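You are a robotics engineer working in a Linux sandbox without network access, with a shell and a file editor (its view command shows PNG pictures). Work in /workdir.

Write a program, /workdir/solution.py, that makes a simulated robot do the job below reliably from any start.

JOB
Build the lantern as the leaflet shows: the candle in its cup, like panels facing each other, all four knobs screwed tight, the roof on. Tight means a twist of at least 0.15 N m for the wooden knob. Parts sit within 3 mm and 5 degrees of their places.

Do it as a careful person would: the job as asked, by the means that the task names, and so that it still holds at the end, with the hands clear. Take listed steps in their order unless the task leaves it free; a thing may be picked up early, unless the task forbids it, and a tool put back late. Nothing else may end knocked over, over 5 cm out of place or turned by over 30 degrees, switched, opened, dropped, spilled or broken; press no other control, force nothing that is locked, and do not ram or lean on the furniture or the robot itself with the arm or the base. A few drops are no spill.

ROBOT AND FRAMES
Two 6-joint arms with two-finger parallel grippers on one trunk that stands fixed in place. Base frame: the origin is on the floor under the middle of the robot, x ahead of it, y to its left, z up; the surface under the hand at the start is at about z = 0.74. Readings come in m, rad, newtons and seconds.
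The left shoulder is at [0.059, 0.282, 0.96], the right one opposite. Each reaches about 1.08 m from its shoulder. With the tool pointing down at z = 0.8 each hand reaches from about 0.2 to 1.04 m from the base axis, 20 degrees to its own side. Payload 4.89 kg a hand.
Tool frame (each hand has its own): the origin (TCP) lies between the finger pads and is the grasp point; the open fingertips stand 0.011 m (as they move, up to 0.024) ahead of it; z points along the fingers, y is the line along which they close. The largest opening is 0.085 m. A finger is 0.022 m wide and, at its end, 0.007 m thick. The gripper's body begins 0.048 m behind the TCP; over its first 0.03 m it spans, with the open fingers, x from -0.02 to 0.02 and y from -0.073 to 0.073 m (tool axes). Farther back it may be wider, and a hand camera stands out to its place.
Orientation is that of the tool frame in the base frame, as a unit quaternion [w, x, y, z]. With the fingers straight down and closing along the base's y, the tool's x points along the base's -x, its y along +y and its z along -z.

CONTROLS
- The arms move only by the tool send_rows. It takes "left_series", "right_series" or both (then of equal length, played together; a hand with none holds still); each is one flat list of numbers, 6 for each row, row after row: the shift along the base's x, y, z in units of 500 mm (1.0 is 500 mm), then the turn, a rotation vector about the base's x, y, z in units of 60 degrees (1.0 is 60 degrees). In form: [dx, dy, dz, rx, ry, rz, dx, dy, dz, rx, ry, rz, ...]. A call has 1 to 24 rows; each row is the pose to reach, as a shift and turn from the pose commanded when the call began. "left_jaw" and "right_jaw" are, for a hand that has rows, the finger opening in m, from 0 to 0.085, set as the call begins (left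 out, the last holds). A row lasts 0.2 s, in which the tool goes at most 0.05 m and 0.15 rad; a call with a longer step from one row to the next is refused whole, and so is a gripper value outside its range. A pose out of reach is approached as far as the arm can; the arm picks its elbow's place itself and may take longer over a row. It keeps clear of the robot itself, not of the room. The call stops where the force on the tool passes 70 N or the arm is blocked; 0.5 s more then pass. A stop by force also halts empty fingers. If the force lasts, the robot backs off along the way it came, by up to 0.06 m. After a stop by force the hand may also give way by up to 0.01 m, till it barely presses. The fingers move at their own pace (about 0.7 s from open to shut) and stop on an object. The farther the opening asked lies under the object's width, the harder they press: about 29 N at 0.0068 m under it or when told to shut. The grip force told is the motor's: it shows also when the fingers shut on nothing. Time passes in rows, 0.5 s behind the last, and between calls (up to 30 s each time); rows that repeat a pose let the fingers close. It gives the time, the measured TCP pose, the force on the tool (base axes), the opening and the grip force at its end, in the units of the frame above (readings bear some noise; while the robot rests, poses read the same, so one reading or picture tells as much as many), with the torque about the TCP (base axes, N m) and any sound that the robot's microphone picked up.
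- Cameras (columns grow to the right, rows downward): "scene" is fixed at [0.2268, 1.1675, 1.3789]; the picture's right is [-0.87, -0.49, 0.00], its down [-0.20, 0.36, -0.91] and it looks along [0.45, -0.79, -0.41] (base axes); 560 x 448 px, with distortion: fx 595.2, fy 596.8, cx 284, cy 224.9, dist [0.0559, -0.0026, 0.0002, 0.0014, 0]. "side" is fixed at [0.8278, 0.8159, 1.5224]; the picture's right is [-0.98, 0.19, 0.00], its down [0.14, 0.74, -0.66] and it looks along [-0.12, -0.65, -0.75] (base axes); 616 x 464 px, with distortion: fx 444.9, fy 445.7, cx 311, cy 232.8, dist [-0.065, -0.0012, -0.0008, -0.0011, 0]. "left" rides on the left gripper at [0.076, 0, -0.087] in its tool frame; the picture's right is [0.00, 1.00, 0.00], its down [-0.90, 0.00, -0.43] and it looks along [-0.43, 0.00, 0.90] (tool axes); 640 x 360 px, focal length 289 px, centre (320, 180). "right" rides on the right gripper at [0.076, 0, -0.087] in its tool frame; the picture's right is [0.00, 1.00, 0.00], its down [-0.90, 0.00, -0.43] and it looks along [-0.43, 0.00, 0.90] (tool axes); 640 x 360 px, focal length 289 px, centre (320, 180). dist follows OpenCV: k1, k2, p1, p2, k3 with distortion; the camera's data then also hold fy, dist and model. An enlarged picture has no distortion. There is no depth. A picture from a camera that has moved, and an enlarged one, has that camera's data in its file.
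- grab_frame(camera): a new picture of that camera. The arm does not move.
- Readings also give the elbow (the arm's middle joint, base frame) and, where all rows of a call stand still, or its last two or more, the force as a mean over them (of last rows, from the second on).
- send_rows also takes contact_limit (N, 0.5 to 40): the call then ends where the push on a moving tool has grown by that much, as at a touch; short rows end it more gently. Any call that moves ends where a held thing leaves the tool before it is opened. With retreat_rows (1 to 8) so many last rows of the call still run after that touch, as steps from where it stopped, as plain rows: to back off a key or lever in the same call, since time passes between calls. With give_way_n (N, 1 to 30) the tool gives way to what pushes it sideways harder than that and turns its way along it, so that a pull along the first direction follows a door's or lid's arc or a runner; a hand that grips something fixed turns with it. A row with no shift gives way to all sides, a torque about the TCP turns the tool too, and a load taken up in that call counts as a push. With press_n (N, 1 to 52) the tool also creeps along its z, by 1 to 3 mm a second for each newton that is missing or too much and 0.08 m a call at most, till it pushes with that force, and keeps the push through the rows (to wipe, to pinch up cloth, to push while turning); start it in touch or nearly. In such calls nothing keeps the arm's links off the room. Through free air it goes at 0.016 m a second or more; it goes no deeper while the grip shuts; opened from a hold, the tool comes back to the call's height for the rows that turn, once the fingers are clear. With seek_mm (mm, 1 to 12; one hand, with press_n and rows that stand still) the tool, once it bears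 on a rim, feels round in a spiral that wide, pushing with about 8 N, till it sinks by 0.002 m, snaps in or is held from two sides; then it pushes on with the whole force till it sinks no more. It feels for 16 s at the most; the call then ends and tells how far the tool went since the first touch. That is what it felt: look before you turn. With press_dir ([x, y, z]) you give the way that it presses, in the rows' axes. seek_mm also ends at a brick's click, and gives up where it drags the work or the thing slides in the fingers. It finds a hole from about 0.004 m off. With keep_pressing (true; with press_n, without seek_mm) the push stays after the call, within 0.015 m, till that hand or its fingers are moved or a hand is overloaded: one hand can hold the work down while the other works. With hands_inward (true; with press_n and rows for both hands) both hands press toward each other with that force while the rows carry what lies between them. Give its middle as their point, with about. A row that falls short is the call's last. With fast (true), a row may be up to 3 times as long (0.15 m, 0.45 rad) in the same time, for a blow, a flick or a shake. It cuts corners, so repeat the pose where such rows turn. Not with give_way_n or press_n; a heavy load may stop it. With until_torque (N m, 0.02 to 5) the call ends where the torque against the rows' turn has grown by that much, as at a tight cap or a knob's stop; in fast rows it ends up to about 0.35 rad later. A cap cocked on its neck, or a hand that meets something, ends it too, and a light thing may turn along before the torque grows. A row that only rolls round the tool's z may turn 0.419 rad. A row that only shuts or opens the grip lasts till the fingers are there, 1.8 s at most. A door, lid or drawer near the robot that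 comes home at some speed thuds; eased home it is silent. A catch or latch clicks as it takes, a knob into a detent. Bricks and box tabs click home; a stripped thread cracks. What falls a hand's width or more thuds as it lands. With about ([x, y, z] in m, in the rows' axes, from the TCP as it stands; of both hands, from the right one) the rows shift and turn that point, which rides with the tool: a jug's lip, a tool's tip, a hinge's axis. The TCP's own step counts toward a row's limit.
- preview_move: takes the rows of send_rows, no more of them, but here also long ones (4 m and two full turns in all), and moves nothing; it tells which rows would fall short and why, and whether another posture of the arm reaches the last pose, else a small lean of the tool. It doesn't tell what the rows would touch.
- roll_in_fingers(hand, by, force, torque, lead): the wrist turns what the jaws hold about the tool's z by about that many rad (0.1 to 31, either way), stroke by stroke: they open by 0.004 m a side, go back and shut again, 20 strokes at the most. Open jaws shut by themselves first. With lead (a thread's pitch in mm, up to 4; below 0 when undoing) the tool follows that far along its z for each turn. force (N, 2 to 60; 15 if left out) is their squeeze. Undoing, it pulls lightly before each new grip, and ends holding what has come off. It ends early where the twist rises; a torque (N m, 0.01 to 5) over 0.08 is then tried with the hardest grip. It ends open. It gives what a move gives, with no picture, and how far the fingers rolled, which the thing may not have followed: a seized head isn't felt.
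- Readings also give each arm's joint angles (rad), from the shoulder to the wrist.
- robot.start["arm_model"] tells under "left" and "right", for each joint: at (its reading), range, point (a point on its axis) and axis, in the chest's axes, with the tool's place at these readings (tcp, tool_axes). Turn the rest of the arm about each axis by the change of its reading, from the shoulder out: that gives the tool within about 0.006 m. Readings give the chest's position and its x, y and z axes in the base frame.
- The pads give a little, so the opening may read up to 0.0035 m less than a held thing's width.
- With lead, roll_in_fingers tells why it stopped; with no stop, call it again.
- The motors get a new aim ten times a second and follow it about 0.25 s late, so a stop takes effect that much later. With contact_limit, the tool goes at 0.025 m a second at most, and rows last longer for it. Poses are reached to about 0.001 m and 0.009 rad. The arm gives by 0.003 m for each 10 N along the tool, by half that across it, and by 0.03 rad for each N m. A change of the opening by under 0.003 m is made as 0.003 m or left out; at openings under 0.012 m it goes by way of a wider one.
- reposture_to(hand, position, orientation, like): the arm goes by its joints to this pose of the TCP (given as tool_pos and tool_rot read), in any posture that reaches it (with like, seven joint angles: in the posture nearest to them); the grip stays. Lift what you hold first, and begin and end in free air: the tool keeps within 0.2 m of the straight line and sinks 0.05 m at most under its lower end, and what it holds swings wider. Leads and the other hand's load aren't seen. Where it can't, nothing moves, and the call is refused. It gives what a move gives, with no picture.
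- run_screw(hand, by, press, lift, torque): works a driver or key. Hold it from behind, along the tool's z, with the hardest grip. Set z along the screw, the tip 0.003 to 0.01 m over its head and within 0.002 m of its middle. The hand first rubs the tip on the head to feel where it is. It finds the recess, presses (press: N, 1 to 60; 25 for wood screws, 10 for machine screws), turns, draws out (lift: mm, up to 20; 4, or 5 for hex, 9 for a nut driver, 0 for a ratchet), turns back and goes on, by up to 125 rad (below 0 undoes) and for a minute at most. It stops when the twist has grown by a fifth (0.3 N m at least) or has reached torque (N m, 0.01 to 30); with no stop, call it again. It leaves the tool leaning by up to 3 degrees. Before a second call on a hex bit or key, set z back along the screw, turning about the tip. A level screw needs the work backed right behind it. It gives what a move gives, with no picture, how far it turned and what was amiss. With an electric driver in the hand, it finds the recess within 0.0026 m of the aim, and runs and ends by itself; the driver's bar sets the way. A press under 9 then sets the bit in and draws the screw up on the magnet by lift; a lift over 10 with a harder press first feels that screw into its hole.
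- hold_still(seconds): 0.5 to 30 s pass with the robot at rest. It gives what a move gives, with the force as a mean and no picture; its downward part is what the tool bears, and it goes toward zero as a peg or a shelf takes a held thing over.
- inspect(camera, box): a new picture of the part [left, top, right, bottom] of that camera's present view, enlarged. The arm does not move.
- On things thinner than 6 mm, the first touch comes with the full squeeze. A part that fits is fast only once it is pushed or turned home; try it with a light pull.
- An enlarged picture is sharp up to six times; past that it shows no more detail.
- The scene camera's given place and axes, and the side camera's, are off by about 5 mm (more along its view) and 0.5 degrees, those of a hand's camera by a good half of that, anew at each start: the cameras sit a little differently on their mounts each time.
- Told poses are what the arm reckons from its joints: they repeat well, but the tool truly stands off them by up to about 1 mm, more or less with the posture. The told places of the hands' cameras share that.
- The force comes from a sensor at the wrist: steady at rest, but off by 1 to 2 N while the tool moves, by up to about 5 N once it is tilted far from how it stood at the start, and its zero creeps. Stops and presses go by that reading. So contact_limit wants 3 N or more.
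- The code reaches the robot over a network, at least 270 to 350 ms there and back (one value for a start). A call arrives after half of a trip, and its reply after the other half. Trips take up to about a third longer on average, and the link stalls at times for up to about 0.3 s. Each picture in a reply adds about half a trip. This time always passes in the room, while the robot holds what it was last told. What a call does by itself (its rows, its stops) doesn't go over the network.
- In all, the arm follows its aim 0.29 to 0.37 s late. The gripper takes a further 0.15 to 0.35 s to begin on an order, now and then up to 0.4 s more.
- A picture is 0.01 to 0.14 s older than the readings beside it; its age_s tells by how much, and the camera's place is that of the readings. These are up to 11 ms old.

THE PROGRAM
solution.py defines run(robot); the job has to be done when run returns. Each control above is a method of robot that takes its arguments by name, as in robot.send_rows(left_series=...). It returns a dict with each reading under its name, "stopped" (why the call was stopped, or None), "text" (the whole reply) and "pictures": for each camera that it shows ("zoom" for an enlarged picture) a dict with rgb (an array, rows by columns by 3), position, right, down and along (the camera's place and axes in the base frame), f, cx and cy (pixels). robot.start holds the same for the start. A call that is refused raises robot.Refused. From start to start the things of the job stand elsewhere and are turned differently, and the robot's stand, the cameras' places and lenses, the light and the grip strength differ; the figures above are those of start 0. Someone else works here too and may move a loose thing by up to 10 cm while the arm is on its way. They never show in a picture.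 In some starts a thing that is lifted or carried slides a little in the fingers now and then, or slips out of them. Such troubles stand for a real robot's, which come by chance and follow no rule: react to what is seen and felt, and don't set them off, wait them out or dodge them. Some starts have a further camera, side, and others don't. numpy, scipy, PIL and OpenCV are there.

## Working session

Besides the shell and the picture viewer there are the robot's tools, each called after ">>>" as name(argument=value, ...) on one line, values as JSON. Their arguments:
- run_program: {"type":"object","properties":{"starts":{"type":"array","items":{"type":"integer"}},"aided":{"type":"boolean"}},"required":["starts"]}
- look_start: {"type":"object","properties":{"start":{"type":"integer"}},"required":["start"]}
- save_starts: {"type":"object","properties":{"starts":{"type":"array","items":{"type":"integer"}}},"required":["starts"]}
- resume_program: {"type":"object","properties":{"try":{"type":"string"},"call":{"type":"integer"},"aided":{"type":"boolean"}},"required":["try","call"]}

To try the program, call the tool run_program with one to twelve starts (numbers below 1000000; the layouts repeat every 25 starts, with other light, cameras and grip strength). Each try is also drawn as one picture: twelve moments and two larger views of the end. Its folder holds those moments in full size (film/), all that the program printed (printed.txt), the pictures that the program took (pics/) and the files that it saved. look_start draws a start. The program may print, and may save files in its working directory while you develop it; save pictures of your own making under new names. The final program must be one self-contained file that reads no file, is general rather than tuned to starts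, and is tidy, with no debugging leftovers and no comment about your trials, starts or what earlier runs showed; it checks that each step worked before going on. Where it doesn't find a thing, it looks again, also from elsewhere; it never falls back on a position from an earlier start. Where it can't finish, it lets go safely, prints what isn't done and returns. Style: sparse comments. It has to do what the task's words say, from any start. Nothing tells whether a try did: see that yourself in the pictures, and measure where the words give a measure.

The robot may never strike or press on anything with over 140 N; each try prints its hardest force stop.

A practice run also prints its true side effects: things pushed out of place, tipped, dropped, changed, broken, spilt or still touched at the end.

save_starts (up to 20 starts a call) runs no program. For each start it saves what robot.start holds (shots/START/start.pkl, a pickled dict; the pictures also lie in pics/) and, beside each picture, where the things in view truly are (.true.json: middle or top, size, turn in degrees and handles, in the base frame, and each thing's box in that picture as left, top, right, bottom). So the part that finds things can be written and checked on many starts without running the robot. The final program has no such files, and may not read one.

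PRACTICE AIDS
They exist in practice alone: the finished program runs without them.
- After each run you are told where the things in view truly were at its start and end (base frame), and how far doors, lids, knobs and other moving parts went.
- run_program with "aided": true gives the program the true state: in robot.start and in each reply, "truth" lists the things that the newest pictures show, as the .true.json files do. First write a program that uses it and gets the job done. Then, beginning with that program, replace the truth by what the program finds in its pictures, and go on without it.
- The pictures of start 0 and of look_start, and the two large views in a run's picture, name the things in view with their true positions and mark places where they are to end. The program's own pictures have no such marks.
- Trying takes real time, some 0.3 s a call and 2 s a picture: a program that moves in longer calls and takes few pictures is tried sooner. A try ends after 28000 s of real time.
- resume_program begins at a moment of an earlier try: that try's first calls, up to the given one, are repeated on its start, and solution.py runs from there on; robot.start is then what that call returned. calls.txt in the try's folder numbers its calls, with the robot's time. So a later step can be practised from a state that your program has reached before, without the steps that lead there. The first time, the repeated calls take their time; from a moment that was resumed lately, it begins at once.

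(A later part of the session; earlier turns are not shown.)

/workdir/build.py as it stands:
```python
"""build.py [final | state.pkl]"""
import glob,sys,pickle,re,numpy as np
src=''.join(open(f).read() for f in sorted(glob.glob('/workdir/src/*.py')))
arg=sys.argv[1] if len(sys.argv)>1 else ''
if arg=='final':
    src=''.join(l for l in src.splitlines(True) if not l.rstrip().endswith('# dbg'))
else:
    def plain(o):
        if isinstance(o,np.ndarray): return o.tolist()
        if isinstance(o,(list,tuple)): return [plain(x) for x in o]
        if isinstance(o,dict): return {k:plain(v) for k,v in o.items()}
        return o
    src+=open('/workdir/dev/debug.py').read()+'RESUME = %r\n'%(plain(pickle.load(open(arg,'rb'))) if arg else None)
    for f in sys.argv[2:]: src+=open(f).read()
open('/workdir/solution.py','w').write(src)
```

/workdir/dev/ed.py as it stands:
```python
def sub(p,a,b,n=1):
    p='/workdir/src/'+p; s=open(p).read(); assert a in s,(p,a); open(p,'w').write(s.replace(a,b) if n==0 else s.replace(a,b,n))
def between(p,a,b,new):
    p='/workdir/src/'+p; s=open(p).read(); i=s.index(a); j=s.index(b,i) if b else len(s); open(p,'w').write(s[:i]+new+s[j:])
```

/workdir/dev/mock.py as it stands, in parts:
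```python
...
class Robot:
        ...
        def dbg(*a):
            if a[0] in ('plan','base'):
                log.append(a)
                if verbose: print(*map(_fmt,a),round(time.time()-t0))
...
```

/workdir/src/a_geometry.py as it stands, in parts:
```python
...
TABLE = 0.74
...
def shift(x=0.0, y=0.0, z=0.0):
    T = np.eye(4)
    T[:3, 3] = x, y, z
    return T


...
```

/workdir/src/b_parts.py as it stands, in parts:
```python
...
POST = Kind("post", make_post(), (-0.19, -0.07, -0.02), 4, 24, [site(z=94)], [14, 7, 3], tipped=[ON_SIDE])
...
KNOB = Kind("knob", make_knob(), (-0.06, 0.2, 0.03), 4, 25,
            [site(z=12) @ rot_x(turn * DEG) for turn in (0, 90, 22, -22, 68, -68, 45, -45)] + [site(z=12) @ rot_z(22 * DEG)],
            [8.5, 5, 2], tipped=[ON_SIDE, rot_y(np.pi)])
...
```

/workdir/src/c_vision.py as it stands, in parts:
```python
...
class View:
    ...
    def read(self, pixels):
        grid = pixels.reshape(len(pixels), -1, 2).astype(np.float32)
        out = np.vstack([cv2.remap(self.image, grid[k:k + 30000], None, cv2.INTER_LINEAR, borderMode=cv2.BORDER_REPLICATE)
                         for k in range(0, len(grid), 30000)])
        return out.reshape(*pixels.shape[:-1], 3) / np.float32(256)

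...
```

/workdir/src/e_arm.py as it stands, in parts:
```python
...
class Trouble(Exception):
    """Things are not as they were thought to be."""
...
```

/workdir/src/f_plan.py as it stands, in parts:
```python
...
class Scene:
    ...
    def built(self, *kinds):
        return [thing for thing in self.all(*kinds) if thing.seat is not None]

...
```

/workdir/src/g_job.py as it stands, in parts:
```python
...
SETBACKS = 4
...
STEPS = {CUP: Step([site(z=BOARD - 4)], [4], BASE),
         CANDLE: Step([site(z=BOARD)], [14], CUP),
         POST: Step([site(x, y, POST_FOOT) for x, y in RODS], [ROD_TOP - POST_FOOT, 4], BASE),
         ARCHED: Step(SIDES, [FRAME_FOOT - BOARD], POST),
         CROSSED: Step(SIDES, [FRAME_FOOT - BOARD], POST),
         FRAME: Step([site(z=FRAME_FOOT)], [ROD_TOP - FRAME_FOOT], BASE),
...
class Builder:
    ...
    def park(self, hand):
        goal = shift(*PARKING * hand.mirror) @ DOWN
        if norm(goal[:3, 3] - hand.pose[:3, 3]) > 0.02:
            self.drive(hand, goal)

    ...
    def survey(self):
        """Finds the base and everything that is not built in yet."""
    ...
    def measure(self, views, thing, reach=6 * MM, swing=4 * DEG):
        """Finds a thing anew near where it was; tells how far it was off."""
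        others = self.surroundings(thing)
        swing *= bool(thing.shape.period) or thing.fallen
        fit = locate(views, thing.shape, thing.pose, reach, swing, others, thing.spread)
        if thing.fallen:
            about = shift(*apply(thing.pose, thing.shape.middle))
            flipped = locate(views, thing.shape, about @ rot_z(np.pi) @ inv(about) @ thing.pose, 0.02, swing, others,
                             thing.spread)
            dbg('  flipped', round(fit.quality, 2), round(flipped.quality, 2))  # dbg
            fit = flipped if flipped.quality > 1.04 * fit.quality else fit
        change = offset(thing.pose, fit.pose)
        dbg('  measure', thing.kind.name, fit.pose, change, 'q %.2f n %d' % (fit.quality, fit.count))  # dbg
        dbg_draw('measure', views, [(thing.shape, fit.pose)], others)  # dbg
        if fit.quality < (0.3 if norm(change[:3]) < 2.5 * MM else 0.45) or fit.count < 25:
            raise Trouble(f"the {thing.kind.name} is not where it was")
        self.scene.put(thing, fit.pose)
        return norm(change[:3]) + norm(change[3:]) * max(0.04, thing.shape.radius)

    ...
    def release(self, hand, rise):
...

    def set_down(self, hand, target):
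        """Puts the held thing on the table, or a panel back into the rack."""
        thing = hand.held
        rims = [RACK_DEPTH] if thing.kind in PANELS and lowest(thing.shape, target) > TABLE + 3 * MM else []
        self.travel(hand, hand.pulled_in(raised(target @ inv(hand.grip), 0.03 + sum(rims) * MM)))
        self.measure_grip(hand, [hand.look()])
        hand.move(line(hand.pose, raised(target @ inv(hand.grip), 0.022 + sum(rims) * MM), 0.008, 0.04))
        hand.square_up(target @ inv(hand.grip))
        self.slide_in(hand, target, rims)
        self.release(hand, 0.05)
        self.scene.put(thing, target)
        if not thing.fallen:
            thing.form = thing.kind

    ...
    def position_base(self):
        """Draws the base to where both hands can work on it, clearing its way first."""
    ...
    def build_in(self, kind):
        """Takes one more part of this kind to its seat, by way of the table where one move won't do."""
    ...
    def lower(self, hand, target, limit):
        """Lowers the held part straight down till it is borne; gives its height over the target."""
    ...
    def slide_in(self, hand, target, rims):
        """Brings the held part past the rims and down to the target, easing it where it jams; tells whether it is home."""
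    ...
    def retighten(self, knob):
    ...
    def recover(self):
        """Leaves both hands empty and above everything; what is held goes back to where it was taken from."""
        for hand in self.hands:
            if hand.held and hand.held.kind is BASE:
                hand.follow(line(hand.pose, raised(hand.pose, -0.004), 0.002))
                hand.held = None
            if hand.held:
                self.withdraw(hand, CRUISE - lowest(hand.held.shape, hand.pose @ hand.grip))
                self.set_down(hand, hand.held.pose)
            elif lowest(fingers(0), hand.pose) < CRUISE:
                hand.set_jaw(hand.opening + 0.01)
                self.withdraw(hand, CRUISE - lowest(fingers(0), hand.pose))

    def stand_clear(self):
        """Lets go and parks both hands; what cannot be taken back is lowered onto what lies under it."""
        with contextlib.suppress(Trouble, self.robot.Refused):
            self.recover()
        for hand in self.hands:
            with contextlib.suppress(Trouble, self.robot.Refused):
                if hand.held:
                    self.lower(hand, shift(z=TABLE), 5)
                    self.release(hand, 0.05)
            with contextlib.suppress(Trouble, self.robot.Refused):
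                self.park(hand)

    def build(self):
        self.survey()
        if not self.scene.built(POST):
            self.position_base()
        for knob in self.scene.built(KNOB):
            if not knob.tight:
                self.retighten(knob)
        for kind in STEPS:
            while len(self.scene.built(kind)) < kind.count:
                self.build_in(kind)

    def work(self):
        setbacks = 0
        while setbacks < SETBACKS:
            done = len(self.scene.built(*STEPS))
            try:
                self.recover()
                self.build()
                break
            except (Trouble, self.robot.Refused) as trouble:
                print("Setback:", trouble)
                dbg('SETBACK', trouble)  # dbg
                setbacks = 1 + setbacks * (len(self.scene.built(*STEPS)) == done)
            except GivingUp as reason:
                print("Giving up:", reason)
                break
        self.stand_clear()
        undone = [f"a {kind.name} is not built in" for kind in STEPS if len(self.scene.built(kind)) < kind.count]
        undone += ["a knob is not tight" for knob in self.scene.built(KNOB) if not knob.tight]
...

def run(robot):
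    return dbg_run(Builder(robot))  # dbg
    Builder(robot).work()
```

```bash
cd /workdir && python3 - <<'E'
exec(open('dev/ed.py').read())
sub('g_job.py','flipped.quality > 1.04 * fit.quality','flipped.quality > 1.02 * fit.quality')
sub('g_job.py','''    def set_down(self, hand, target):
        """Puts the held thing on the table, or a panel back into the rack."""''','''    def set_down(self, hand, target, anyhow=False):
        """Puts the held thing on the table, or a panel back into the rack; anyhow lets go even where it rests too high."""''')
sub('g_job.py','''        self.slide_in(hand, target, rims)
        self.release(hand, 0.05)
''','''        if not self.slide_in(hand, target, rims) and not anyhow:
            raise Trouble(f"the {thing.kind.name} does not come to rest as it should")
        self.release(hand, 0.05)
''')
sub('g_job.py','self.set_down(hand, hand.held.pose)','self.set_down(hand, hand.held.pose, anyhow=True)')
between('g_job.py','    def stand_clear(self):','def run(robot):','''    def stand_clear(self):
        """Lets go and parks both hands; what cannot be taken back is lowered onto what lies under it."""
        with contextlib.suppress(Exception):
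            self.recover()
        for hand in self.hands:
            with contextlib.suppress(Exception):
                if hand.held:
                    self.lower(hand, shift(z=TABLE), 5)
                    self.release(hand, 0.05)
            with contextlib.suppress(Exception):
                self.park(hand)

    def build(self):
        self.survey()
        if not self.scene.built(POST):
            self.position_base()
        for knob in self.scene.built(KNOB):
            if not knob.tight:
                self.retighten(knob)
        for kind in STEPS:
            while len(self.scene.built(kind)) < kind.count:
                self.build_in(kind)

    def work(self):
        """Builds on after each setback from what a new survey shows, as long as that leads anywhere."""
        setbacks = 0
        while setbacks < SETBACKS:
            done = len(self.scene.built(*STEPS))
            try:
                self.recover()
                self.build()
                break
            except GivingUp as reason:
                print("Giving up:", reason)
                break
            except Exception as trouble:
                print("Setback:", trouble)
                dbg('SETBACK', trouble if isinstance(trouble, Trouble) else traceback.format_exc())  # dbg
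                setbacks = 1 + setbacks * (len(self.scene.built(*STEPS)) == done)
        self.stand_clear()
        self.report()

    def report(self):
        shortfalls = [(f"{kind.name}: not built in", kind.count - len(self.scene.built(kind))) for kind in STEPS]
        shortfalls.append(("knob: not tight", sum(not knob.tight for knob in self.scene.built(KNOB))))
        undone = [f"{what} ({count})" for what, count in shortfalls if count]
        print("Not done - " + "; ".join(undone) if undone else "The lantern is built.")


''')
E
cat dev/mock.py | head -80
```

```text
"""kinematic mock: plans the whole job on the saved layouts"""
exec(open('/workdir/dev/common.py').read()); exec(open('/workdir/dev/debug.py').read()); _D['draw']=False
NAMES={'lantern base':BASE,'top frame':FRAME,'lantern roof':ROOF,'candle cup':CUP,'corner post':POST,'flameless candle':CANDLE,'wooden knob':KNOB,'arched panel':ARCHED,'crossed panel':CROSSED}
class Robot:
    Refused=KeyError
    def __init__(s,st): s.start=st
def follow(self,poses,jaw=None,**o):
    for T in poses:
        d=offset(self.pose,T); assert norm(d[:3])<0.05 and norm(d[3:])<0.15,d
        assert self.joints(T)[2]>2*DEG,('reach',_fmt(T))
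        self.pose=T; _D['rows']=_D.get('rows',0)+1
    if jaw is not None: self.opening=max(jaw,_D['w'] if jaw==0 else 0)
    return True
Hand.follow=follow; Hand.look=lambda s:None
Builder.measure=lambda s,v,t,*a,**k:(_D.update(w=t.kind.width),0)[1]
Builder.measure_grip=Builder.measure_lantern=lambda *a:None
Builder.aim=lambda s,h,seat:s.scene.base.pose@seat
Builder.check_seat=lambda s,h,t,seat:(setattr(t,'seat',seat),s.scene.put(s.scene.base,s.scene.base.pose))
Builder.survey=lambda s:None
def screw(s,h,target):
    t,h.held=h.held,None; t.tight=True; h.move(line(h.pose,raised(h.pose,0.03)))
Builder.screw=screw
def layout(s):
    th={}
    for f in sorted(glob.glob(f'/workdir/shots/{s}/pics/*.true.json')):
        for t in json.load(open(f))['things']: th[(t['name'],tuple(t['centre']))]=t
    b=Builder(Robot(pickle.load(open(f'/workdir/shots/{s}/start.pkl','rb'))))
    for t in th.values(): b.scene.things.append(Thing(NAMES[t['name']],at(*t['centre'][:2],t['yaw'],t['foot_top_z'][0])))
    P=np.array([t.pose[:3,3] for t in b.scene.all(ARCHED,CROSSED)]); x,y=P[:,0].min()+0.063,P[0,1]
    b.scene.things+=[Thing(RACK,at(x,y,0)),Thing(LEAFLET,at(x+0.31,y-0.2,0))]
    b.scene.corners=np.array([x-0.228,y-0.815]),np.array([x+0.47,y+0.385])
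    return b
if __name__=='__main__':
    verbose='-v' in sys.argv
    for s in [int(a) for a in sys.argv[1:] if a!='-v']:
        b=layout(s); KNOB.count=len(b.scene.all(KNOB)); log=[]; _D['rows']=0
        def dbg(*a):
            if a[0] in ('plan','base'):
                log.append(a)
                if verbose: print(*map(_fmt,a),round(time.time()-t0))
        t0=time.time(); res='ok'
        try: b.build()
        except (Trouble,AssertionError) as e:
            res='FAIL '+str(e)
            if verbose: traceback.print_exc()
        pl=[a for a in log if a[0]=='plan']; bs=[a for a in log if a[0]=='base']; B=b.scene.base.pose
        print(s,res,'cpu',round(time.time()-t0),'rows',_D['rows'],'base',_fmt(B),'str %.1f'%b.scene.stretch(b.hands,np.array([[*B[:2,3],heading(B)]]))[0],'pulls',sum(not b[-1] for b in bs),'blk',[b[-1][0] for b in bs if b[-1]],'staged',[a[1] for a in pl if a[5][2,3]<0.865 and a[1] not in('cup','candle','post') or a[5][2,3]<0.775],'maxcost',max([a[-1] for a in pl]+[0]),flush=True)
```

```bash
cd /workdir && (python3 dev/mock.py 0 1 2 3 4 5 6 7 8 9 10 11 12 > /tmp/mockA.txt 2>&1 &  python3 dev/mock.py 13 14 15 16 17 18 19 20 21 22 23 24 > /tmp/mockB.txt 2>&1; wait); cat /tmp/mockA.txt /tmp/mockB.txt | cut -c1-200
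```

```text
0 ok cpu 15 rows 1999 base (732.1 34.7 740.0|-71.0 t0.0) str 0.1 pulls 3 blk [] staged ['knob'] maxcost 1.09
1 ok cpu 18 rows 2167 base (739.7 -16.9 740.0|-122.0 t0.0) str 0.1 pulls 3 blk ['cup'] staged ['cup', 'knob'] maxcost 3.36
2 ok cpu 14 rows 2041 base (688.5 79.5 740.0|169.8 t0.0) str 0.1 pulls 3 blk [] staged [] maxcost 0.42
3 ok cpu 11 rows 1841 base (733.3 12.5 740.0|142.0 t0.0) str 0.0 pulls 1 blk [] staged [] maxcost 1.26
4 ok cpu 14 rows 2135 base (693.3 85.4 740.0|-77.6 t0.0) str 0.3 pulls 1 blk ['top frame'] staged ['top frame', 'knob'] maxcost 0.39
5 ok cpu 14 rows 2030 base (723.8 -5.8 740.0|-19.5 t0.0) str 0.0 pulls 2 blk ['cup'] staged ['cup'] maxcost 0.72
6 ok cpu 11 rows 1833 base (700.6 -46.9 740.0|-29.2 t0.0) str 0.0 pulls 2 blk [] staged [] maxcost 3.56
7 ok cpu 17 rows 2054 base (703.8 -50.4 740.0|-26.1 t0.0) str 0.0 pulls 3 blk ['cup'] staged ['cup', 'knob'] maxcost 2.93
8 ok cpu 11 rows 1894 base (705.2 -56.5 740.0|142.1 t0.0) str 0.0 pulls 1 blk [] staged ['knob'] maxcost 1.14
9 ok cpu 11 rows 2013 base (730.5 20.8 740.0|-126.8 t0.0) str 0.0 pulls 1 blk [] staged ['knob'] maxcost 2.4
10 ok cpu 10 rows 1949 base (697.0 -32.0 740.0|178.0 t0.0) str 0.0 pulls 0 blk [] staged ['knob'] maxcost 0.18
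11 ok cpu 15 rows 1998 base (724.5 14.6 740.0|-44.0 t0.0) str 0.0 pulls 3 blk [] staged ['knob', 'knob'] maxcost 1.01
12 ok cpu 18 rows 2169 base (723.1 -4.5 740.0|-92.2 t0.0) str 0.0 pulls 3 blk ['knob'] staged ['knob', 'cup'] maxcost 0.83
13 ok cpu 8 rows 1781 base (688.0 37.0 740.0|168.0 t0.0) str 0.0 pulls 0 blk [] staged [] maxcost 0.37
14 ok cpu 14 rows 2060 base (735.2 2.5 740.0|73.9 t0.0) str 0.0 pulls 2 blk [] staged ['cup'] maxcost 1.92
15 ok cpu 16 rows 1967 base (714.9 48.5 740.0|-171.7 t0.0) str 0.1 pulls 3 blk ['cup'] staged ['cup'] maxcost 0.09
16 ok cpu 18 rows 2045 base (736.4 20.0 740.0|-135.7 t0.0) str 0.0 pulls 3 blk ['candle', 'knob'] staged ['knob'] maxcost 0.39
17 ok cpu 13 rows 1933 base (727.5 11.4 740.0|108.7 t0.0) str 0.0 pulls 2 blk [] staged ['knob'] maxcost 0.37
18 ok cpu 19 rows 2192 base (740.0 1.0 740.0|151.1 t0.0) str 0.0 pulls 3 blk ['knob', 'knob'] staged ['knob', 'knob'] maxcost 0.38
19 ok cpu 11 rows 1963 base (716.2 40.3 740.0|-98.5 t0.0) str 0.0 pulls 1 blk [] staged ['knob'] maxcost 1.63
20 ok cpu 11 rows 1946 base (697.4 50.2 740.0|179.0 t0.0) str 0.0 pulls 1 blk [] staged [] maxcost 0.73
21 ok cpu 14 rows 1986 base (727.9 9.4 740.0|65.0 t0.0) str 0.0 pulls 2 blk [] staged ['knob'] maxcost 0.2
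22 ok cpu 14 rows 2079 base (726.4 0.6 740.0|172.7 t0.0) str 0.0 pulls 2 blk [] staged ['cup'] maxcost 1.52
23 ok cpu 14 rows 2054 base (728.8 16.5 740.0|170.9 t0.0) str 0.0 pulls 2 blk ['cup'] staged ['cup'] maxcost 1.07
24 ok cpu 17 rows 2084 base (693.8 -73.6 740.0|-131.8 t0.0) str 0.0 pulls 3 blk ['candle'] staged ['knob'] maxcost 3.12
```

```bash
cd /workdir && python3 build.py && python3 -c "import ast;ast.parse(open('solution.py').read())"
```

```text
(no output)
```

>>> run_program(starts=[23,30,32,37,41,44,47,49,50,51])

```text
start 23: the program ran to its end; ended at 1598 s after 449 calls; force stops 0; side effects: none; picture: runs/024_start23/film.png
truly, at the start (base frame, m): lantern base middle [0.849, 0.013, 0.815], turned -178.0 degrees; candle cup middle [0.695, -0.046, 0.749], turned -98.0 degrees; flameless candle middle [0.77, -0.231, 0.778], turned -106.0 degrees; corner post middle [0.685, 0.209, 0.795], turned -88.0 degrees; corner post middle [0.812, 0.411, 0.795], turned -99.0 degrees; corner post middle [0.779, 0.346, 0.795], turned -78.0 degrees; corner post middle [0.913, 0.408, 0.795], turned -74.0 degrees; arched panel middle [0.762, 0.215, 0.799], turned -90.0 degrees; crossed panel middle [0.804, 0.215, 0.799], turned -90.0 degrees; arched panel middle [0.846, 0.215, 0.799], turned -90.0 degrees; crossed panel middle [0.888, 0.215, 0.799], turned -90.0 degrees; top frame middle [0.945, -0.188, 0.746], turned -114.0 degrees; lantern roof middle [1.051, -0.446, 0.771], turned 52.0 degrees; wooden knob middle [0.691, -0.466, 0.753], turned -150.0 degrees; wooden knob middle [0.689, -0.349, 0.753], turned -12.0 degrees; wooden knob middle [0.93, -0.362, 0.753], turned -71.0 degrees
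truly, at the end (base frame, m): lantern base middle [0.724, 0.018, 0.815], turned 170.0 degrees; candle cup middle [0.724, 0.018, 0.771], turned -93.0 degrees; flameless candle middle [0.724, 0.018, 0.804], turned -86.0 degrees; corner post middle [0.787, 0.062, 0.817], turned -100.0 degrees; corner post middle [0.661, -0.025, 0.817], turned -100.0 degrees; corner post middle [0.681, 0.081, 0.817], turned -101.0 degrees; corner post middle [0.768, -0.044, 0.817], turned -100.0 degrees; arched panel middle [0.733, 0.071, 0.819], turned 170.0 degrees; crossed panel middle [0.671, 0.028, 0.819], turned 80.0 degrees; arched panel middle [0.714, -0.034, 0.819], turned 170.0 degrees; crossed panel middle [0.777, 0.009, 0.819], turned -100.0 degrees; top frame middle [0.725, 0.018, 0.878], turned -100.0 degrees; lantern roof middle [0.724, 0.018, 0.908], turned 80.0 degrees; wooden knob middle [0.681, 0.081, 0.897], turned 5.0 degrees; wooden knob middle [0.662, -0.026, 0.897], turned 95.0 degrees; wooden knob middle [0.787, 0.061, 0.897], turned -112.0 degrees
The lantern is built.

start 30: the program ran to its end; ended at 1687 s after 456 calls; force stops 0; side effects: none; picture: runs/024_start30/film.png
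truly, at the start (base frame, m): lantern base middle [0.86, -0.068, 0.815], turned 1.0 degrees; candle cup middle [0.665, -0.061, 0.749], turned 149.0 degrees; flameless candle middle [0.747, -0.275, 0.778], turned 81.0 degrees; corner post middle [0.654, 0.222, 0.795], turned -99.0 degrees; corner post middle [0.906, 0.413, 0.795], turned -126.0 degrees; corner post middle [0.954, 0.234, 0.795], turned -113.0 degrees; corner post middle [1.024, 0.377, 0.795], turned -64.0 degrees; arched panel middle [0.762, 0.165, 0.799], turned -90.0 degrees; crossed panel middle [0.804, 0.165, 0.799], turned -90.0 degrees; arched panel middle [0.846, 0.165, 0.799], turned -90.0 degrees; crossed panel middle [0.888, 0.165, 0.799], turned -90.0 degrees; top frame middle [0.908, -0.337, 0.746], turned 97.0 degrees; lantern roof middle [0.967, -0.545, 0.771], turned -122.0 degrees; wooden knob middle [0.807, -0.548, 0.753], turned 45.0 degrees; wooden knob middle [0.801, -0.465, 0.753], turned 0.0 degrees; wooden knob middle [0.79, -0.342, 0.753], turned -133.0 degrees
truly, at the end (base frame, m): lantern base middle [0.71, -0.023, 0.815], turned -17.0 degrees; candle cup middle [0.71, -0.022, 0.771], turned 131.0 degrees; flameless candle middle [0.71, -0.021, 0.804], turned 109.0 degrees; corner post middle [0.778, 0.013, 0.817], turned -107.0 degrees; corner post middle [0.675, 0.045, 0.817], turned 163.0 degrees; corner post middle [0.746, -0.09, 0.817], turned -107.0 degrees; corner post middle [0.642, -0.058, 0.817], turned -107.0 degrees; arched panel middle [0.726, 0.03, 0.819], turned 163.0 degrees; crossed panel middle [0.659, -0.006, 0.819], turned 72.0 degrees; arched panel middle [0.695, -0.074, 0.819], turned -17.0 degrees; crossed panel middle [0.762, -0.038, 0.819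], turned -107.0 degrees; top frame middle [0.71, -0.022, 0.878], turned 163.0 degrees; lantern roof middle [0.71, -0.021, 0.908], turned -107.0 degrees; wooden knob middle [0.642, -0.058, 0.897], turned 165.0 degrees; wooden knob middle [0.777, 0.013, 0.897], turned 131.0 degrees; wooden knob middle [0.674, 0.045, 0.897], turned -3.0 degrees
Setback: the roof is not where it was
The lantern is built.

start 32: the program ran to its end; ended at 1990 s after 655 calls; force stops 0; side effects: ln knob1 on the floor; picture: runs/024_start32/film.png
truly, at the start (base frame, m): lantern base middle [0.873, -0.095, 0.815], turned -15.0 degrees; candle cup middle [0.72, -0.02, 0.749], turned -87.0 degrees; flameless candle middle [0.975, -0.241, 0.778], turned -65.0 degrees; corner post middle [0.74, 0.27, 0.795], turned -92.0 degrees; corner post middle [0.743, 0.223, 0.795], turned -100.0 degrees; corner post middle [0.909, 0.263, 0.795], turned -73.0 degrees; corner post middle [0.814, 0.328, 0.795], turned -114.0 degrees; arched panel middle [0.762, 0.115, 0.799], turned -90.0 degrees; crossed panel middle [0.804, 0.115, 0.799], turned -90.0 degrees; arched panel middle [0.846, 0.115, 0.799], turned -90.0 degrees; crossed panel middle [0.888, 0.115, 0.799], turned -90.0 degrees; top frame middle [0.844, -0.308, 0.746], turned -79.0 degrees; lantern roof middle [1.121, -0.459, 0.771], turned 147.0 degrees; wooden knob middle [0.672, -0.179, 0.753], turned 179.0 degrees; wooden knob middle [0.884, -0.443, 0.753], turned -56.0 degrees; wooden knob middle [0.649, -0.33, 0.753], turned 133.0 degrees
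truly, at the end (base frame, m): lantern base middle [0.691, -0.044, 0.815], turned -11.0 degrees; candle cup middle [0.691, -0.045, 0.771], turned -39.0 degrees; flameless candle middle [0.69, -0.045, 0.804], turned -62.0 degrees; corner post middle [0.754, -0.002, 0.817], turned -11.0 degrees; corner post middle [0.648, 0.019, 0.817], turned -101.0 degrees; corner post middle [0.734, -0.108, 0.817], turned -102.0 degrees; corner post middle [0.627, -0.087, 0.817], turned -101.0 degrees; arched panel middle [0.701, 0.008, 0.819], turned 169.0 degrees; crossed panel middle [0.638, -0.034, 0.819], turned 79.0 degrees; arched panel middle [0.68, -0.097, 0.819], turned -11.0 degrees; crossed panel middle [0.744, -0.056, 0.819], turned -101.0 degrees; top frame middle [0.69, -0.045, 0.878], turned -101.0 degrees; lantern roof middle [1.121, -0.459, 0.771], turned 147.0 degrees; wooden knob middle [0.755, -0.002, 0.897], turned -133.0 degrees; wooden knob middle [0.401, -0.215, 0.014], turned 19.0 degrees; wooden knob middle [0.649, 0.019, 0.897], turned -87.0 degrees
Setback: the knob is not where it was
Setback: the knob slipped out of the fingers
Setback: a knob does not get tight
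Not found yet: knob
Not found yet: knob
Not found yet: knob
Giving up: the knob cannot be found
Not done - knob: not built in (1); roof: not built in (1)

start 37: the program ran to its end; ended at 1820 s after 521 calls; force stops 0; side effects: none; picture: runs/024_start37/film.png
truly, at the start (base frame, m): lantern base middle [0.883, -0.054, 0.815], turned -74.0 degrees; candle cup middle [1.055, -0.376, 0.749], turned 50.0 degrees; flameless candle middle [0.834, -0.479, 0.778], turned 152.0 degrees; corner post middle [0.861, 0.284, 0.795], turned -75.0 degrees; corner post middle [0.766, 0.275, 0.795], turned -107.0 degrees; corner post middle [0.988, 0.311, 0.795], turned -84.0 degrees; corner post middle [0.86, 0.362, 0.795], turned -86.0 degrees; arched panel middle [0.812, 0.165, 0.799], turned -90.0 degrees; crossed panel middle [0.854, 0.165, 0.799], turned -90.0 degrees; arched panel middle [0.896, 0.165, 0.799], turned -90.0 degrees; crossed panel middle [0.938, 0.165, 0.799], turned -90.0 degrees; top frame middle [0.867, -0.253, 0.746], turned -85.0 degrees; lantern roof middle [0.963, -0.491, 0.771], turned -152.0 degrees; wooden knob middle [0.675, -0.266, 0.753], turned 28.0 degrees; wooden knob middle [0.7, -0.049, 0.753], turned 73.0 degrees; wooden knob middle [0.745, -0.257, 0.753], turned 169.0 degrees
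truly, at the end (base frame, m): lantern base middle [0.717, -0.004, 0.815], turned -93.0 degrees; candle cup middle [0.718, -0.004, 0.771], turned 65.0 degrees; flameless candle middle [0.718, -0.005, 0.804], turned -166.0 degrees; corner post middle [0.659, -0.055, 0.817], turned -94.0 degrees; corner post middle [0.773, 0.046, 0.817], turned -94.0 degrees; corner post middle [0.767, -0.062, 0.817], turned -93.0 degrees; corner post middle [0.665, 0.053, 0.817], turned -93.0 degrees; arched panel middle [0.72, 0.049, 0.819], turned 177.0 degrees; crossed panel middle [0.662, -0.001, 0.819], turned 86.0 degrees; arched panel middle [0.714, -0.059, 0.819], turned 176.0 degrees; crossed panel middle [0.77, -0.008, 0.819], turned -93.0 degrees; top frame middle [0.717, -0.005, 0.878], turned -93.0 degrees; lantern roof middle [0.717, -0.006, 0.908], turned 177.0 degrees; wooden knob middle [0.666, 0.053, 0.897], turned -168.0 degrees; wooden knob middle [0.774, 0.046, 0.897], turned 145.0 degrees; wooden knob middle [0.767, -0.061, 0.897], turned -122.0 degrees
Setback: the top frame slipped out of the fingers
The lantern is built.

start 41: the program ran to its end; ended at 1685 s after 471 calls; force stops 0; side effects: none; picture: runs/024_start41/film.png
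truly, at the start (base frame, m): lantern base middle [0.896, 0.128, 0.815], turned -149.0 degrees; candle cup middle [0.692, 0.177, 0.749], turned -15.0 degrees; flameless candle middle [0.727, -0.041, 0.778], turned -164.0 degrees; corner post middle [0.689, 0.372, 0.795], turned -113.0 degrees; corner post middle [0.719, 0.54, 0.795], turned -76.0 degrees; corner post middle [0.977, 0.309, 0.795], turned -93.0 degrees; corner post middle [0.986, 0.436, 0.795], turned -121.0 degrees; arched panel middle [0.762, 0.315, 0.799], turned -90.0 degrees; crossed panel middle [0.804, 0.315, 0.799], turned -90.0 degrees; arched panel middle [0.846, 0.315, 0.799], turned -90.0 degrees; crossed panel middle [0.888, 0.315, 0.799], turned -90.0 degrees; top frame middle [0.682, -0.327, 0.746], turned 82.0 degrees; lantern roof middle [0.877, -0.423, 0.771], turned -81.0 degrees; wooden knob middle [0.91, -0.115, 0.753], turned 149.0 degrees; wooden knob middle [0.733, 0.024, 0.753], turned -160.0 degrees; wooden knob middle [0.743, -0.203, 0.753], turned 130.0 degrees
truly, at the end (base frame, m): lantern base middle [0.729, 0.031, 0.815], turned -142.0 degrees; candle cup middle [0.729, 0.031, 0.771], turned -37.0 degrees; flameless candle middle [0.729, 0.031, 0.804], turned 159.0 degrees; corner post middle [0.72, -0.045, 0.817], turned -140.0 degrees; corner post middle [0.653, 0.04, 0.817], turned -141.0 degrees; corner post middle [0.805, 0.022, 0.817], turned -143.0 degrees; corner post middle [0.737, 0.107, 0.817], turned -143.0 degrees; arched panel middle [0.686, -0.002, 0.819], turned -52.0 degrees; crossed panel middle [0.694, 0.074, 0.819], turned 38.0 degrees; arched panel middle [0.771, 0.064, 0.819], turned -51.0 degrees; crossed panel middle [0.762, -0.011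, 0.819], turned -142.0 degrees; top frame middle [0.729, 0.03, 0.878], turned 128.0 degrees; lantern roof middle [0.729, 0.03, 0.908], turned -51.0 degrees; wooden knob middle [0.805, 0.022, 0.897], turned -132.0 degrees; wooden knob middle [0.738, 0.107, 0.897], turned -37.0 degrees; wooden knob middle [0.653, 0.04, 0.897], turned -129.0 degrees
The lantern is built.

start 44: the program ran to its end; ended at 1725 s after 496 calls; force stops 0; side effects: none; picture: runs/024_start44/film.png
truly, at the start (base frame, m): lantern base middle [0.742, 0.049, 0.815], turned -112.0 degrees; candle cup middle [0.866, -0.322, 0.749], turned -26.0 degrees; flameless candle middle [0.666, -0.264, 0.778], turned 153.0 degrees; corner post middle [0.731, 0.336, 0.795], turned -83.0 degrees; corner post middle [0.776, 0.362, 0.795], turned -61.0 degrees; corner post middle [0.856, 0.31, 0.795], turned -72.0 degrees; corner post middle [0.882, 0.427, 0.795], turned -66.0 degrees; arched panel middle [0.762, 0.215, 0.799], turned -90.0 degrees; crossed panel middle [0.804, 0.215, 0.799], turned -90.0 degrees; arched panel middle [0.846, 0.215, 0.799], turned -90.0 degrees; crossed panel middle [0.888, 0.215, 0.799], turned -90.0 degrees; top frame middle [0.806, -0.165, 0.746], turned 174.0 degrees; lantern roof middle [1.079, -0.357, 0.771], turned -145.0 degrees; wooden knob middle [0.738, -0.349, 0.753], turned -111.0 degrees; wooden knob middle [0.647, -0.401, 0.753], turned 81.0 degrees; wooden knob middle [0.987, -0.257, 0.753], turned -37.0 degrees
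truly, at the end (base frame, m): lantern base middle [0.68, 0.047, 0.815], turned -121.0 degrees; candle cup middle [0.68, 0.048, 0.771], turned -13.0 degrees; flameless candle middle [0.68, 0.049, 0.804], turned -179.0 degrees; corner post middle [0.699, -0.027, 0.817], turned -123.0 degrees; corner post middle [0.606, 0.028, 0.817], turned -120.0 degrees; corner post middle [0.754, 0.066, 0.817], turned -120.0 degrees; corner post middle [0.661, 0.121, 0.817], turned -119.0 degrees; arched panel middle [0.653, 0.001, 0.819], turned -31.0 degrees; crossed panel middle [0.634, 0.075, 0.819], turned 59.0 degrees; arched panel middle [0.708, 0.094, 0.819], turned 149.0 degrees; crossed panel middle [0.727, 0.02, 0.819], turned -120.0 degrees; top frame middle [0.68, 0.048, 0.878], turned 149.0 degrees; lantern roof middle [0.68, 0.047, 0.908], turned -121.0 degrees; wooden knob middle [0.606, 0.028, 0.897], turned -15.0 degrees; wooden knob middle [0.699, -0.027, 0.897], turned -146.0 degrees; wooden knob middle [0.662, 0.121, 0.897], turned 71.0 degrees
Setback: the knob is not where it was
The lantern is built.

start 47: the program ran to its end; ended at 1711 s after 474 calls; force stops 0; side effects: none; picture: runs/024_start47/film.png
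truly, at the start (base frame, m): lantern base middle [0.792, -0.018, 0.815], turned -161.0 degrees; candle cup middle [1.062, -0.244, 0.749], turned -69.0 degrees; flameless candle middle [0.752, -0.221, 0.778], turned 77.0 degrees; corner post middle [0.863, 0.314, 0.795], turned -96.0 degrees; corner post middle [0.887, 0.398, 0.795], turned -130.0 degrees; corner post middle [0.938, 0.283, 0.795], turned -103.0 degrees; corner post middle [0.838, 0.397, 0.795], turned -111.0 degrees; arched panel middle [0.812, 0.165, 0.799], turned -90.0 degrees; crossed panel middle [0.854, 0.165, 0.799], turned -90.0 degrees; arched panel middle [0.896, 0.165, 0.799], turned -90.0 degrees; crossed panel middle [0.938, 0.165, 0.799], turned -90.0 degrees; top frame middle [0.882, -0.27, 0.746], turned -100.0 degrees; lantern roof middle [1.064, -0.377, 0.771], turned 55.0 degrees; wooden knob middle [0.737, -0.335, 0.753], turned 177.0 degrees; wooden knob middle [0.716, -0.283, 0.753], turned 105.0 degrees; wooden knob middle [0.687, -0.175, 0.753], turned 143.0 degrees
truly, at the end (base frame, m): lantern base middle [0.723, -0.001, 0.815], turned 169.0 degrees; candle cup middle [0.723, -0.001, 0.771], turned -64.0 degrees; flameless candle middle [0.723, -0.001, 0.804], turned 96.0 degrees; corner post middle [0.681, 0.062, 0.817], turned -99.0 degrees; corner post middle [0.66, -0.044, 0.817], turned 167.0 degrees; corner post middle [0.766, -0.065, 0.817], turned -101.0 degrees; corner post middle [0.786, 0.041, 0.817], turned -101.0 degrees; arched panel middle [0.734, 0.052, 0.819], turned -11.0 degrees; crossed panel middle [0.671, 0.009, 0.819], turned 79.0 degrees; arched panel middle [0.713, -0.055, 0.819], turned -11.0 degrees; crossed panel middle [0.776, -0.011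, 0.819], turned -101.0 degrees; top frame middle [0.724, -0.002, 0.878], turned -101.0 degrees; lantern roof middle [0.723, -0.001, 0.908], turned 79.0 degrees; wooden knob middle [0.66, -0.044, 0.897], turned -41.0 degrees; wooden knob middle [0.681, 0.062, 0.897], turned -163.0 degrees; wooden knob middle [0.787, 0.041, 0.897], turned -87.0 degrees
Setback: the arched panel slipped out of the fingers
The lantern is built.

start 49: the program ran to its end; ended at 1867 s after 563 calls; force stops 0; side effects: none; picture: runs/024_start49/film.png
truly, at the start (base frame, m): lantern base middle [0.928, -0.083, 0.815], turned -103.0 degrees; candle cup middle [0.66, -0.351, 0.749], turned -83.0 degrees; flameless candle middle [0.759, -0.1, 0.778], turned 88.0 degrees; corner post middle [0.668, 0.168, 0.795], turned -76.0 degrees; corner post middle [0.782, 0.29, 0.795], turned -108.0 degrees; corner post middle [0.881, 0.263, 0.795], turned -116.0 degrees; corner post middle [0.916, 0.206, 0.795], turned -74.0 degrees; arched panel middle [0.762, 0.115, 0.799], turned -90.0 degrees; crossed panel middle [0.804, 0.115, 0.799], turned -90.0 degrees; arched panel middle [0.846, 0.115, 0.799], turned -90.0 degrees; crossed panel middle [0.888, 0.115, 0.799], turned -90.0 degrees; top frame middle [0.806, -0.338, 0.746], turned -102.0 degrees; lantern roof middle [0.754, -0.544, 0.771], turned 37.0 degrees; wooden knob middle [1.116, -0.501, 0.753], turned -174.0 degrees; wooden knob middle [0.947, -0.329, 0.753], turned 169.0 degrees; wooden knob middle [0.964, -0.255, 0.753], turned 168.0 degrees
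truly, at the end (base frame, m): lantern base middle [0.699, -0.075, 0.815], turned -133.0 degrees; candle cup middle [0.699, -0.075, 0.771], turned -31.0 degrees; flameless candle middle [0.7, -0.075, 0.804], turned 58.0 degrees; corner post middle [0.697, 0.002, 0.817], turned -43.0 degrees; corner post middle [0.623, -0.078, 0.817], turned -133.0 degrees; corner post middle [0.701, -0.152, 0.817], turned -133.0 degrees; corner post middle [0.776, -0.073, 0.817], turned -134.0 degrees; arched panel middle [0.662, -0.114, 0.819], turned -43.0 degrees; crossed panel middle [0.66, -0.038, 0.819], turned 47.0 degrees; arched panel middle [0.737, -0.036, 0.819], turned -44.0 degrees; crossed panel middle [0.739, -0.113, 0.819], turned 47.0 degrees; top frame middle [0.699, -0.076, 0.878], turned -43.0 degrees; lantern roof middle [0.699, -0.076, 0.908], turned 137.0 degrees; wooden knob middle [0.697, 0.001, 0.897], turned -81.0 degrees; wooden knob middle [0.775, -0.073, 0.897], turned -77.0 degrees; wooden knob middle [0.622, -0.077, 0.897], turned -119.0 degrees
Setback: the base slipped out of the fingers
Setback: the post slipped out of the fingers
The lantern is built.

start 50: the program ran to its end; ended at 1745 s after 499 calls; force stops 0; side effects: none; picture: runs/024_start50/film.png
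truly, at the start (base frame, m): lantern base middle [0.887, 0.13, 0.815], turned -97.0 degrees; candle cup middle [0.637, 0.151, 0.749], turned 94.0 degrees; flameless candle middle [0.747, 0.188, 0.778], turned -22.0 degrees; corner post middle [0.761, 0.482, 0.795], turned -102.0 degrees; corner post middle [0.785, 0.545, 0.795], turned -81.0 degrees; corner post middle [0.978, 0.347, 0.795], turned -100.0 degrees; corner post middle [0.858, 0.547, 0.795], turned -116.0 degrees; arched panel middle [0.762, 0.315, 0.799], turned -90.0 degrees; crossed panel middle [0.804, 0.315, 0.799], turned -90.0 degrees; arched panel middle [0.846, 0.315, 0.799], turned -90.0 degrees; crossed panel middle [0.888, 0.315, 0.799], turned -90.0 degrees; top frame middle [0.998, -0.127, 0.746], turned 180.0 degrees; lantern roof middle [0.797, -0.12, 0.771], turned 57.0 degrees; wooden knob middle [0.967, -0.256, 0.753], turned -32.0 degrees; wooden knob middle [0.888, -0.293, 0.753], turned 81.0 degrees; wooden knob middle [0.802, -0.31, 0.753], turned 140.0 degrees
truly, at the end (base frame, m): lantern base middle [0.723, 0.028, 0.815], turned -70.0 degrees; candle cup middle [0.723, 0.029, 0.771], turned 54.0 degrees; flameless candle middle [0.724, 0.029, 0.804], turned -16.0 degrees; corner post middle [0.755, 0.097, 0.817], turned -70.0 degrees; corner post middle [0.654, 0.061, 0.817], turned -160.0 degrees; corner post middle [0.792, -0.004, 0.817], turned -70.0 degrees; corner post middle [0.691, -0.041, 0.817], turned 111.0 degrees; arched panel middle [0.704, 0.079, 0.819], turned -160.0 degrees; crossed panel middle [0.672, 0.01, 0.819], turned 110.0 degrees; arched panel middle [0.742, -0.023, 0.819], turned -160.0 degrees; crossed panel middle [0.773, 0.047, 0.819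], turned -70.0 degrees; top frame middle [0.723, 0.027, 0.878], turned -160.0 degrees; lantern roof middle [0.722, 0.028, 0.908], turned 20.0 degrees; wooden knob middle [0.756, 0.097, 0.897], turned 79.0 degrees; wooden knob middle [0.654, 0.061, 0.897], turned 176.0 degrees; wooden knob middle [0.691, -0.041, 0.897], turned -98.0 degrees
Setback: the top frame slipped out of the fingers
The lantern is built.

start 51: the program ran to its end; ended at 1879 s after 544 calls; force stops 0; side effects: none; picture: runs/024_start51/film.png
truly, at the start (base frame, m): lantern base middle [0.883, -0.095, 0.815], turned -161.0 degrees; candle cup middle [0.704, -0.111, 0.749], turned -156.0 degrees; flameless candle middle [0.823, -0.286, 0.778], turned 63.0 degrees; corner post middle [0.847, 0.253, 0.795], turned -117.0 degrees; corner post middle [0.747, 0.197, 0.795], turned -91.0 degrees; corner post middle [1.016, 0.235, 0.795], turned -70.0 degrees; corner post middle [0.85, 0.3, 0.795], turned -61.0 degrees; arched panel middle [0.812, 0.115, 0.799], turned -90.0 degrees; crossed panel middle [0.854, 0.115, 0.799], turned -90.0 degrees; arched panel middle [0.896, 0.115, 0.799], turned -90.0 degrees; crossed panel middle [0.938, 0.115, 0.799], turned -90.0 degrees; top frame middle [1.115, -0.509, 0.746], turned 7.0 degrees; lantern roof middle [0.846, -0.586, 0.771], turned -152.0 degrees; wooden knob middle [1.052, -0.247, 0.753], turned -13.0 degrees; wooden knob middle [0.815, -0.46, 0.753], turned -136.0 degrees; wooden knob middle [0.962, -0.248, 0.753], turned 59.0 degrees
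truly, at the end (base frame, m): lantern base middle [0.729, -0.028, 0.815], turned 152.0 degrees; candle cup middle [0.729, -0.028, 0.771], turned -152.0 degrees; flameless candle middle [0.729, -0.027, 0.804], turned 64.0 degrees; corner post middle [0.751, -0.101, 0.817], turned -118.0 degrees; corner post middle [0.656, -0.05, 0.817], turned -118.0 degrees; corner post middle [0.803, -0.006, 0.817], turned -118.0 degrees; corner post middle [0.707, 0.045, 0.817], turned -27.0 degrees; arched panel middle [0.703, -0.075, 0.819], turned -28.0 degrees; crossed panel middle [0.682, -0.002, 0.819], turned -119.0 degrees; arched panel middle [0.755, 0.02, 0.819], turned -28.0 degrees; crossed panel middle [0.777, -0.053, 0.819], turned -119.0 degrees; top frame middle [0.73, -0.028, 0.878], turned 62.0 degrees; lantern roof middle [0.73, -0.028, 0.908], turned -28.0 degrees; wooden knob middle [0.707, 0.045, 0.897], turned 72.0 degrees; wooden knob middle [0.802, -0.006, 0.897], turned -56.0 degrees; wooden knob middle [0.656, -0.05, 0.897], turned 16.0 degrees
Setback: the cup is not where it was
Setback: the knob slipped out of the fingers
The lantern is built.
```

```bash
cd /workdir; grep -n "SETBACK\|=====" runs/024_start32/log.txt | tail -12; awk '/SETBACK the knob slipped/{f=NR} {a[NR]=$0} END{for(i=f-25;i<f+8;i++) print a[i]}' runs/024_start32/log.txt | cut -c1-240
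```

```text
434:#302 ===== top frame cpu 65 rss 328
465:#325 ===== knob cpu 67 rss 328
498:#349 ===== knob cpu 69 rss 328
502:#351 SETBACK the knob is not where it was
530:#391 ===== knob cpu 74 rss 328
551:#407 ===== knob cpu 76 rss 345
584:#431 ===== knob cpu 77 rss 345
617:#455 ===== knob cpu 79 rss 351
626:#461 SETBACK the knob slipped out of the fingers
652:#501 ===== knob cpu 85 rss 351
670:#514 ===== knob cpu 86 rss 351
707:#540 SETBACK a knob does not get tight
#445 R (628.0 -87.7 923.2|-146.6 t0.0) w24.9 F[0.6, 0.6, 0.2] T[-0.08, 0.09, 0.02] rows 1 {'contact_limit': 4} (628.0 -87.7 923.2|-146.6 t0.0)
#446 TEXT ["stopped in row 9 (right hand): the force on the tool changed by as much as was asked; the commanded pose now lies on the row's line, as far along as the tool got"]
#446 R (628.3 -87.2 917.8|-146.6 t0.2) w24.9 F[1.1, 0.8, 0.6] T[-0.03, 0.16, 0.02] STOP[stopped in row 9 (right hand): the force on the tool changed by as much as was asked; the commanded pose now lies on the row's line, as far along as the
#446   lowered <0.32 0.07 -0.04|-0.23 -0.45 -0.94>
#447 TEXT ['fingers rolled: 10.001', 'strokes: 5']
#447 R (628.4 -87.1 916.8|-179.5 t0.8) w38.1 F[0.3, 1.0, -0.5] T[-0.15, 0.04, -0.01] roll [0.0011 0.0005 0.0313]
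#448 R (627.7 -87.7 916.6|-179.5 t0.3) w38.1 F[0.3, 0.6, -0.4] T[-0.08, 0.05, -0.01] rows 1 {} (627.3 -87.6 916.5|-179.5 t0.0)
#449 TEXT ['fingers rolled: 17.977', 'strokes: 7']
#449 R (627.7 -87.0 913.6|50.5 t0.6) w38.1 F[-0.2, 0.8, -0.2] T[-0.1, -0.02, 0.0] roll [0.0004 0.0006 0.0281]
#450 R (626.8 -87.6 916.6|50.6 t0.1) w38.1 F[0.5, 0.5, -0.5] T[-0.06, 0.08, -0.01] rows 1 {} (627.3 -87.6 916.5|50.5 t0.0)
#451 TEXT ['fingers rolled: 8.133', 'strokes: 5', 'stopped: the twist at the wrist rose to the torque asked for']
#451 R (627.6 -87.0 916.2|162.1 t0.2) w37.5 F[0.2, 0.5, -0.4] T[-0.06, 0.02, 0.01] STOP[the twist at the wrist rose to the torque asked for] roll [0.0003 0.0006 0.0307]
#452 R (627.2 -86.8 956.3|162.1 t0.2) w37.5 F[0.3, 0.3, -0.8] T[-0.04, 0.04, 0.0] rows 3 {} (627.6 -87.0 956.2|162.1 t0.2)
#453 R (628.4 -86.9 963.1|-146.5 t0.4) w37.5 F[-0.2, 0.1, -0.8] T[-0.01, -0.02, 0.0] rows 9 {} (628.3 -87.2 962.8|-146.6 t0.2)
#455   lantern (690.6 -45.0 740.7|78.6 t0.3) <0.36 -1.06 -0.58|-0.11 -0.37 -0.51> q 0.53 n 704
#455   check knob <0.43 -0.11 1.31|-0.04 0.14 -6.88> q 0.73 0.74 n 149
#455 ===== knob cpu 79 rss 351
#455 plan knob right (884.5 -443.9 767.6|-167.8 t0.0) -> (732.2 -109.1 912.3|-146.4 t0.3) 0.02
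#456 R (885.3 -443.6 815.3|-167.7 t0.2) w40.8 F[-0.1, 0.9, -0.2] T[-0.13, -0.02, 0.01] rows 17 {'right_jaw': 0.041} (884.5 -443.9 816.1|-167.8 t0.0)
#457   measure knob (884.1 -443.5 740.4|11.3 t0.0) <-0.38 0.42 0.32|0.00 -0.01 -0.90> q 0.80 n 149
#458 R (884.9 -443.1 768.0|-168.7 t0.3) w40.8 F[0.0, 0.9, -0.1] T[-0.14, 0.01, 0.0] rows 5 {'contact_limit': 6} (884.1 -443.5 767.9|-168.7 t0.0)
#459 R (884.9 -443.1 768.1|-168.7 t0.3) w24.9 F[0.2, 0.5, -0.3] T[-0.09, 0.02, 0.01] rows 1 {'right_jaw': 0.0} (884.9 -443.1 768.0|-168.7 t0.3)
#459   width 0.0249
#460 R (884.4 -443.0 793.0|-168.7 t0.3) w24.9 F[0.0, 0.8, -0.6] T[-0.11, -0.01, -0.02] rows 4 {} (884.9 -443.1 793.1|-168.7 t0.3)
#461 TEXT ['stopped in row 8 (right hand): the held thing left the tool; the commanded pose is now the measured one']
#461 SETBACK the knob slipped out of the fingers
#462 R (884.5 -442.7 895.7|-168.7 t0.3) w9.9 F[-0.4, 0.8, -1.2] T[-0.11, -0.06, -0.01] rows 1 {'right_jaw': 0.01} (884.5 -442.7 895.8|-168.7 t0.2)
#463 R (884.4 -442.8 934.0|-168.7 t0.3) w9.9 F[0.0, 1.0, -1.5] T[-0.14, 0.0, 0.0] rows 4 {'contact_limit': 20} (884.5 -442.7 934.3|-168.7 t0.3)
#464 R (449.8 -420.2 1100.4|179.9 t0.3) w9.9 F[0.5, 0.8, -0.7] T[-0.11, 0.08, 0.01] rows 16 {} (450.0 -420.0 1100.0|180.0 t0.0)
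#465 L (601.2 400.0 1049.6|155.0 t0.0) w85.2 F[-1.3, 0.5, 0.7] T[-0.08, -0.19, -0.01] rows 7 {'left_jaw': 0.085} (600.0 400.0 1050.0|155.0 t0.0)
#467 L (779.6 500.2 1049.3|85.1 t0.3) w85.2 F[-1.5, 0.8, 0.0] T[-0.11, -0.24, -0.02] rows 13 {'left_jaw': 0.085} (780.0 500.0 1050.0|85.0 t0.0)
#469 L (780.5 299.6 1050.7|85.1 t0.2) w85.2 F[-1.2, 0.5, 0.7] T[-0.06, -0.18, -0.01] rows 8 {'left_jaw': 0.085} (780.0 300.0 1050.0|85.0 t0.0)
#471 L (750.1 99.1 1049.9|85.1 t0.4) w85.2 F[-1.4, 0.4, 0.6] T[-0.05, -0.2, -0.01] rows 8 {'left_jaw': 0.085} (750.0 100.0 1050.0|85.0 t0.0)
```

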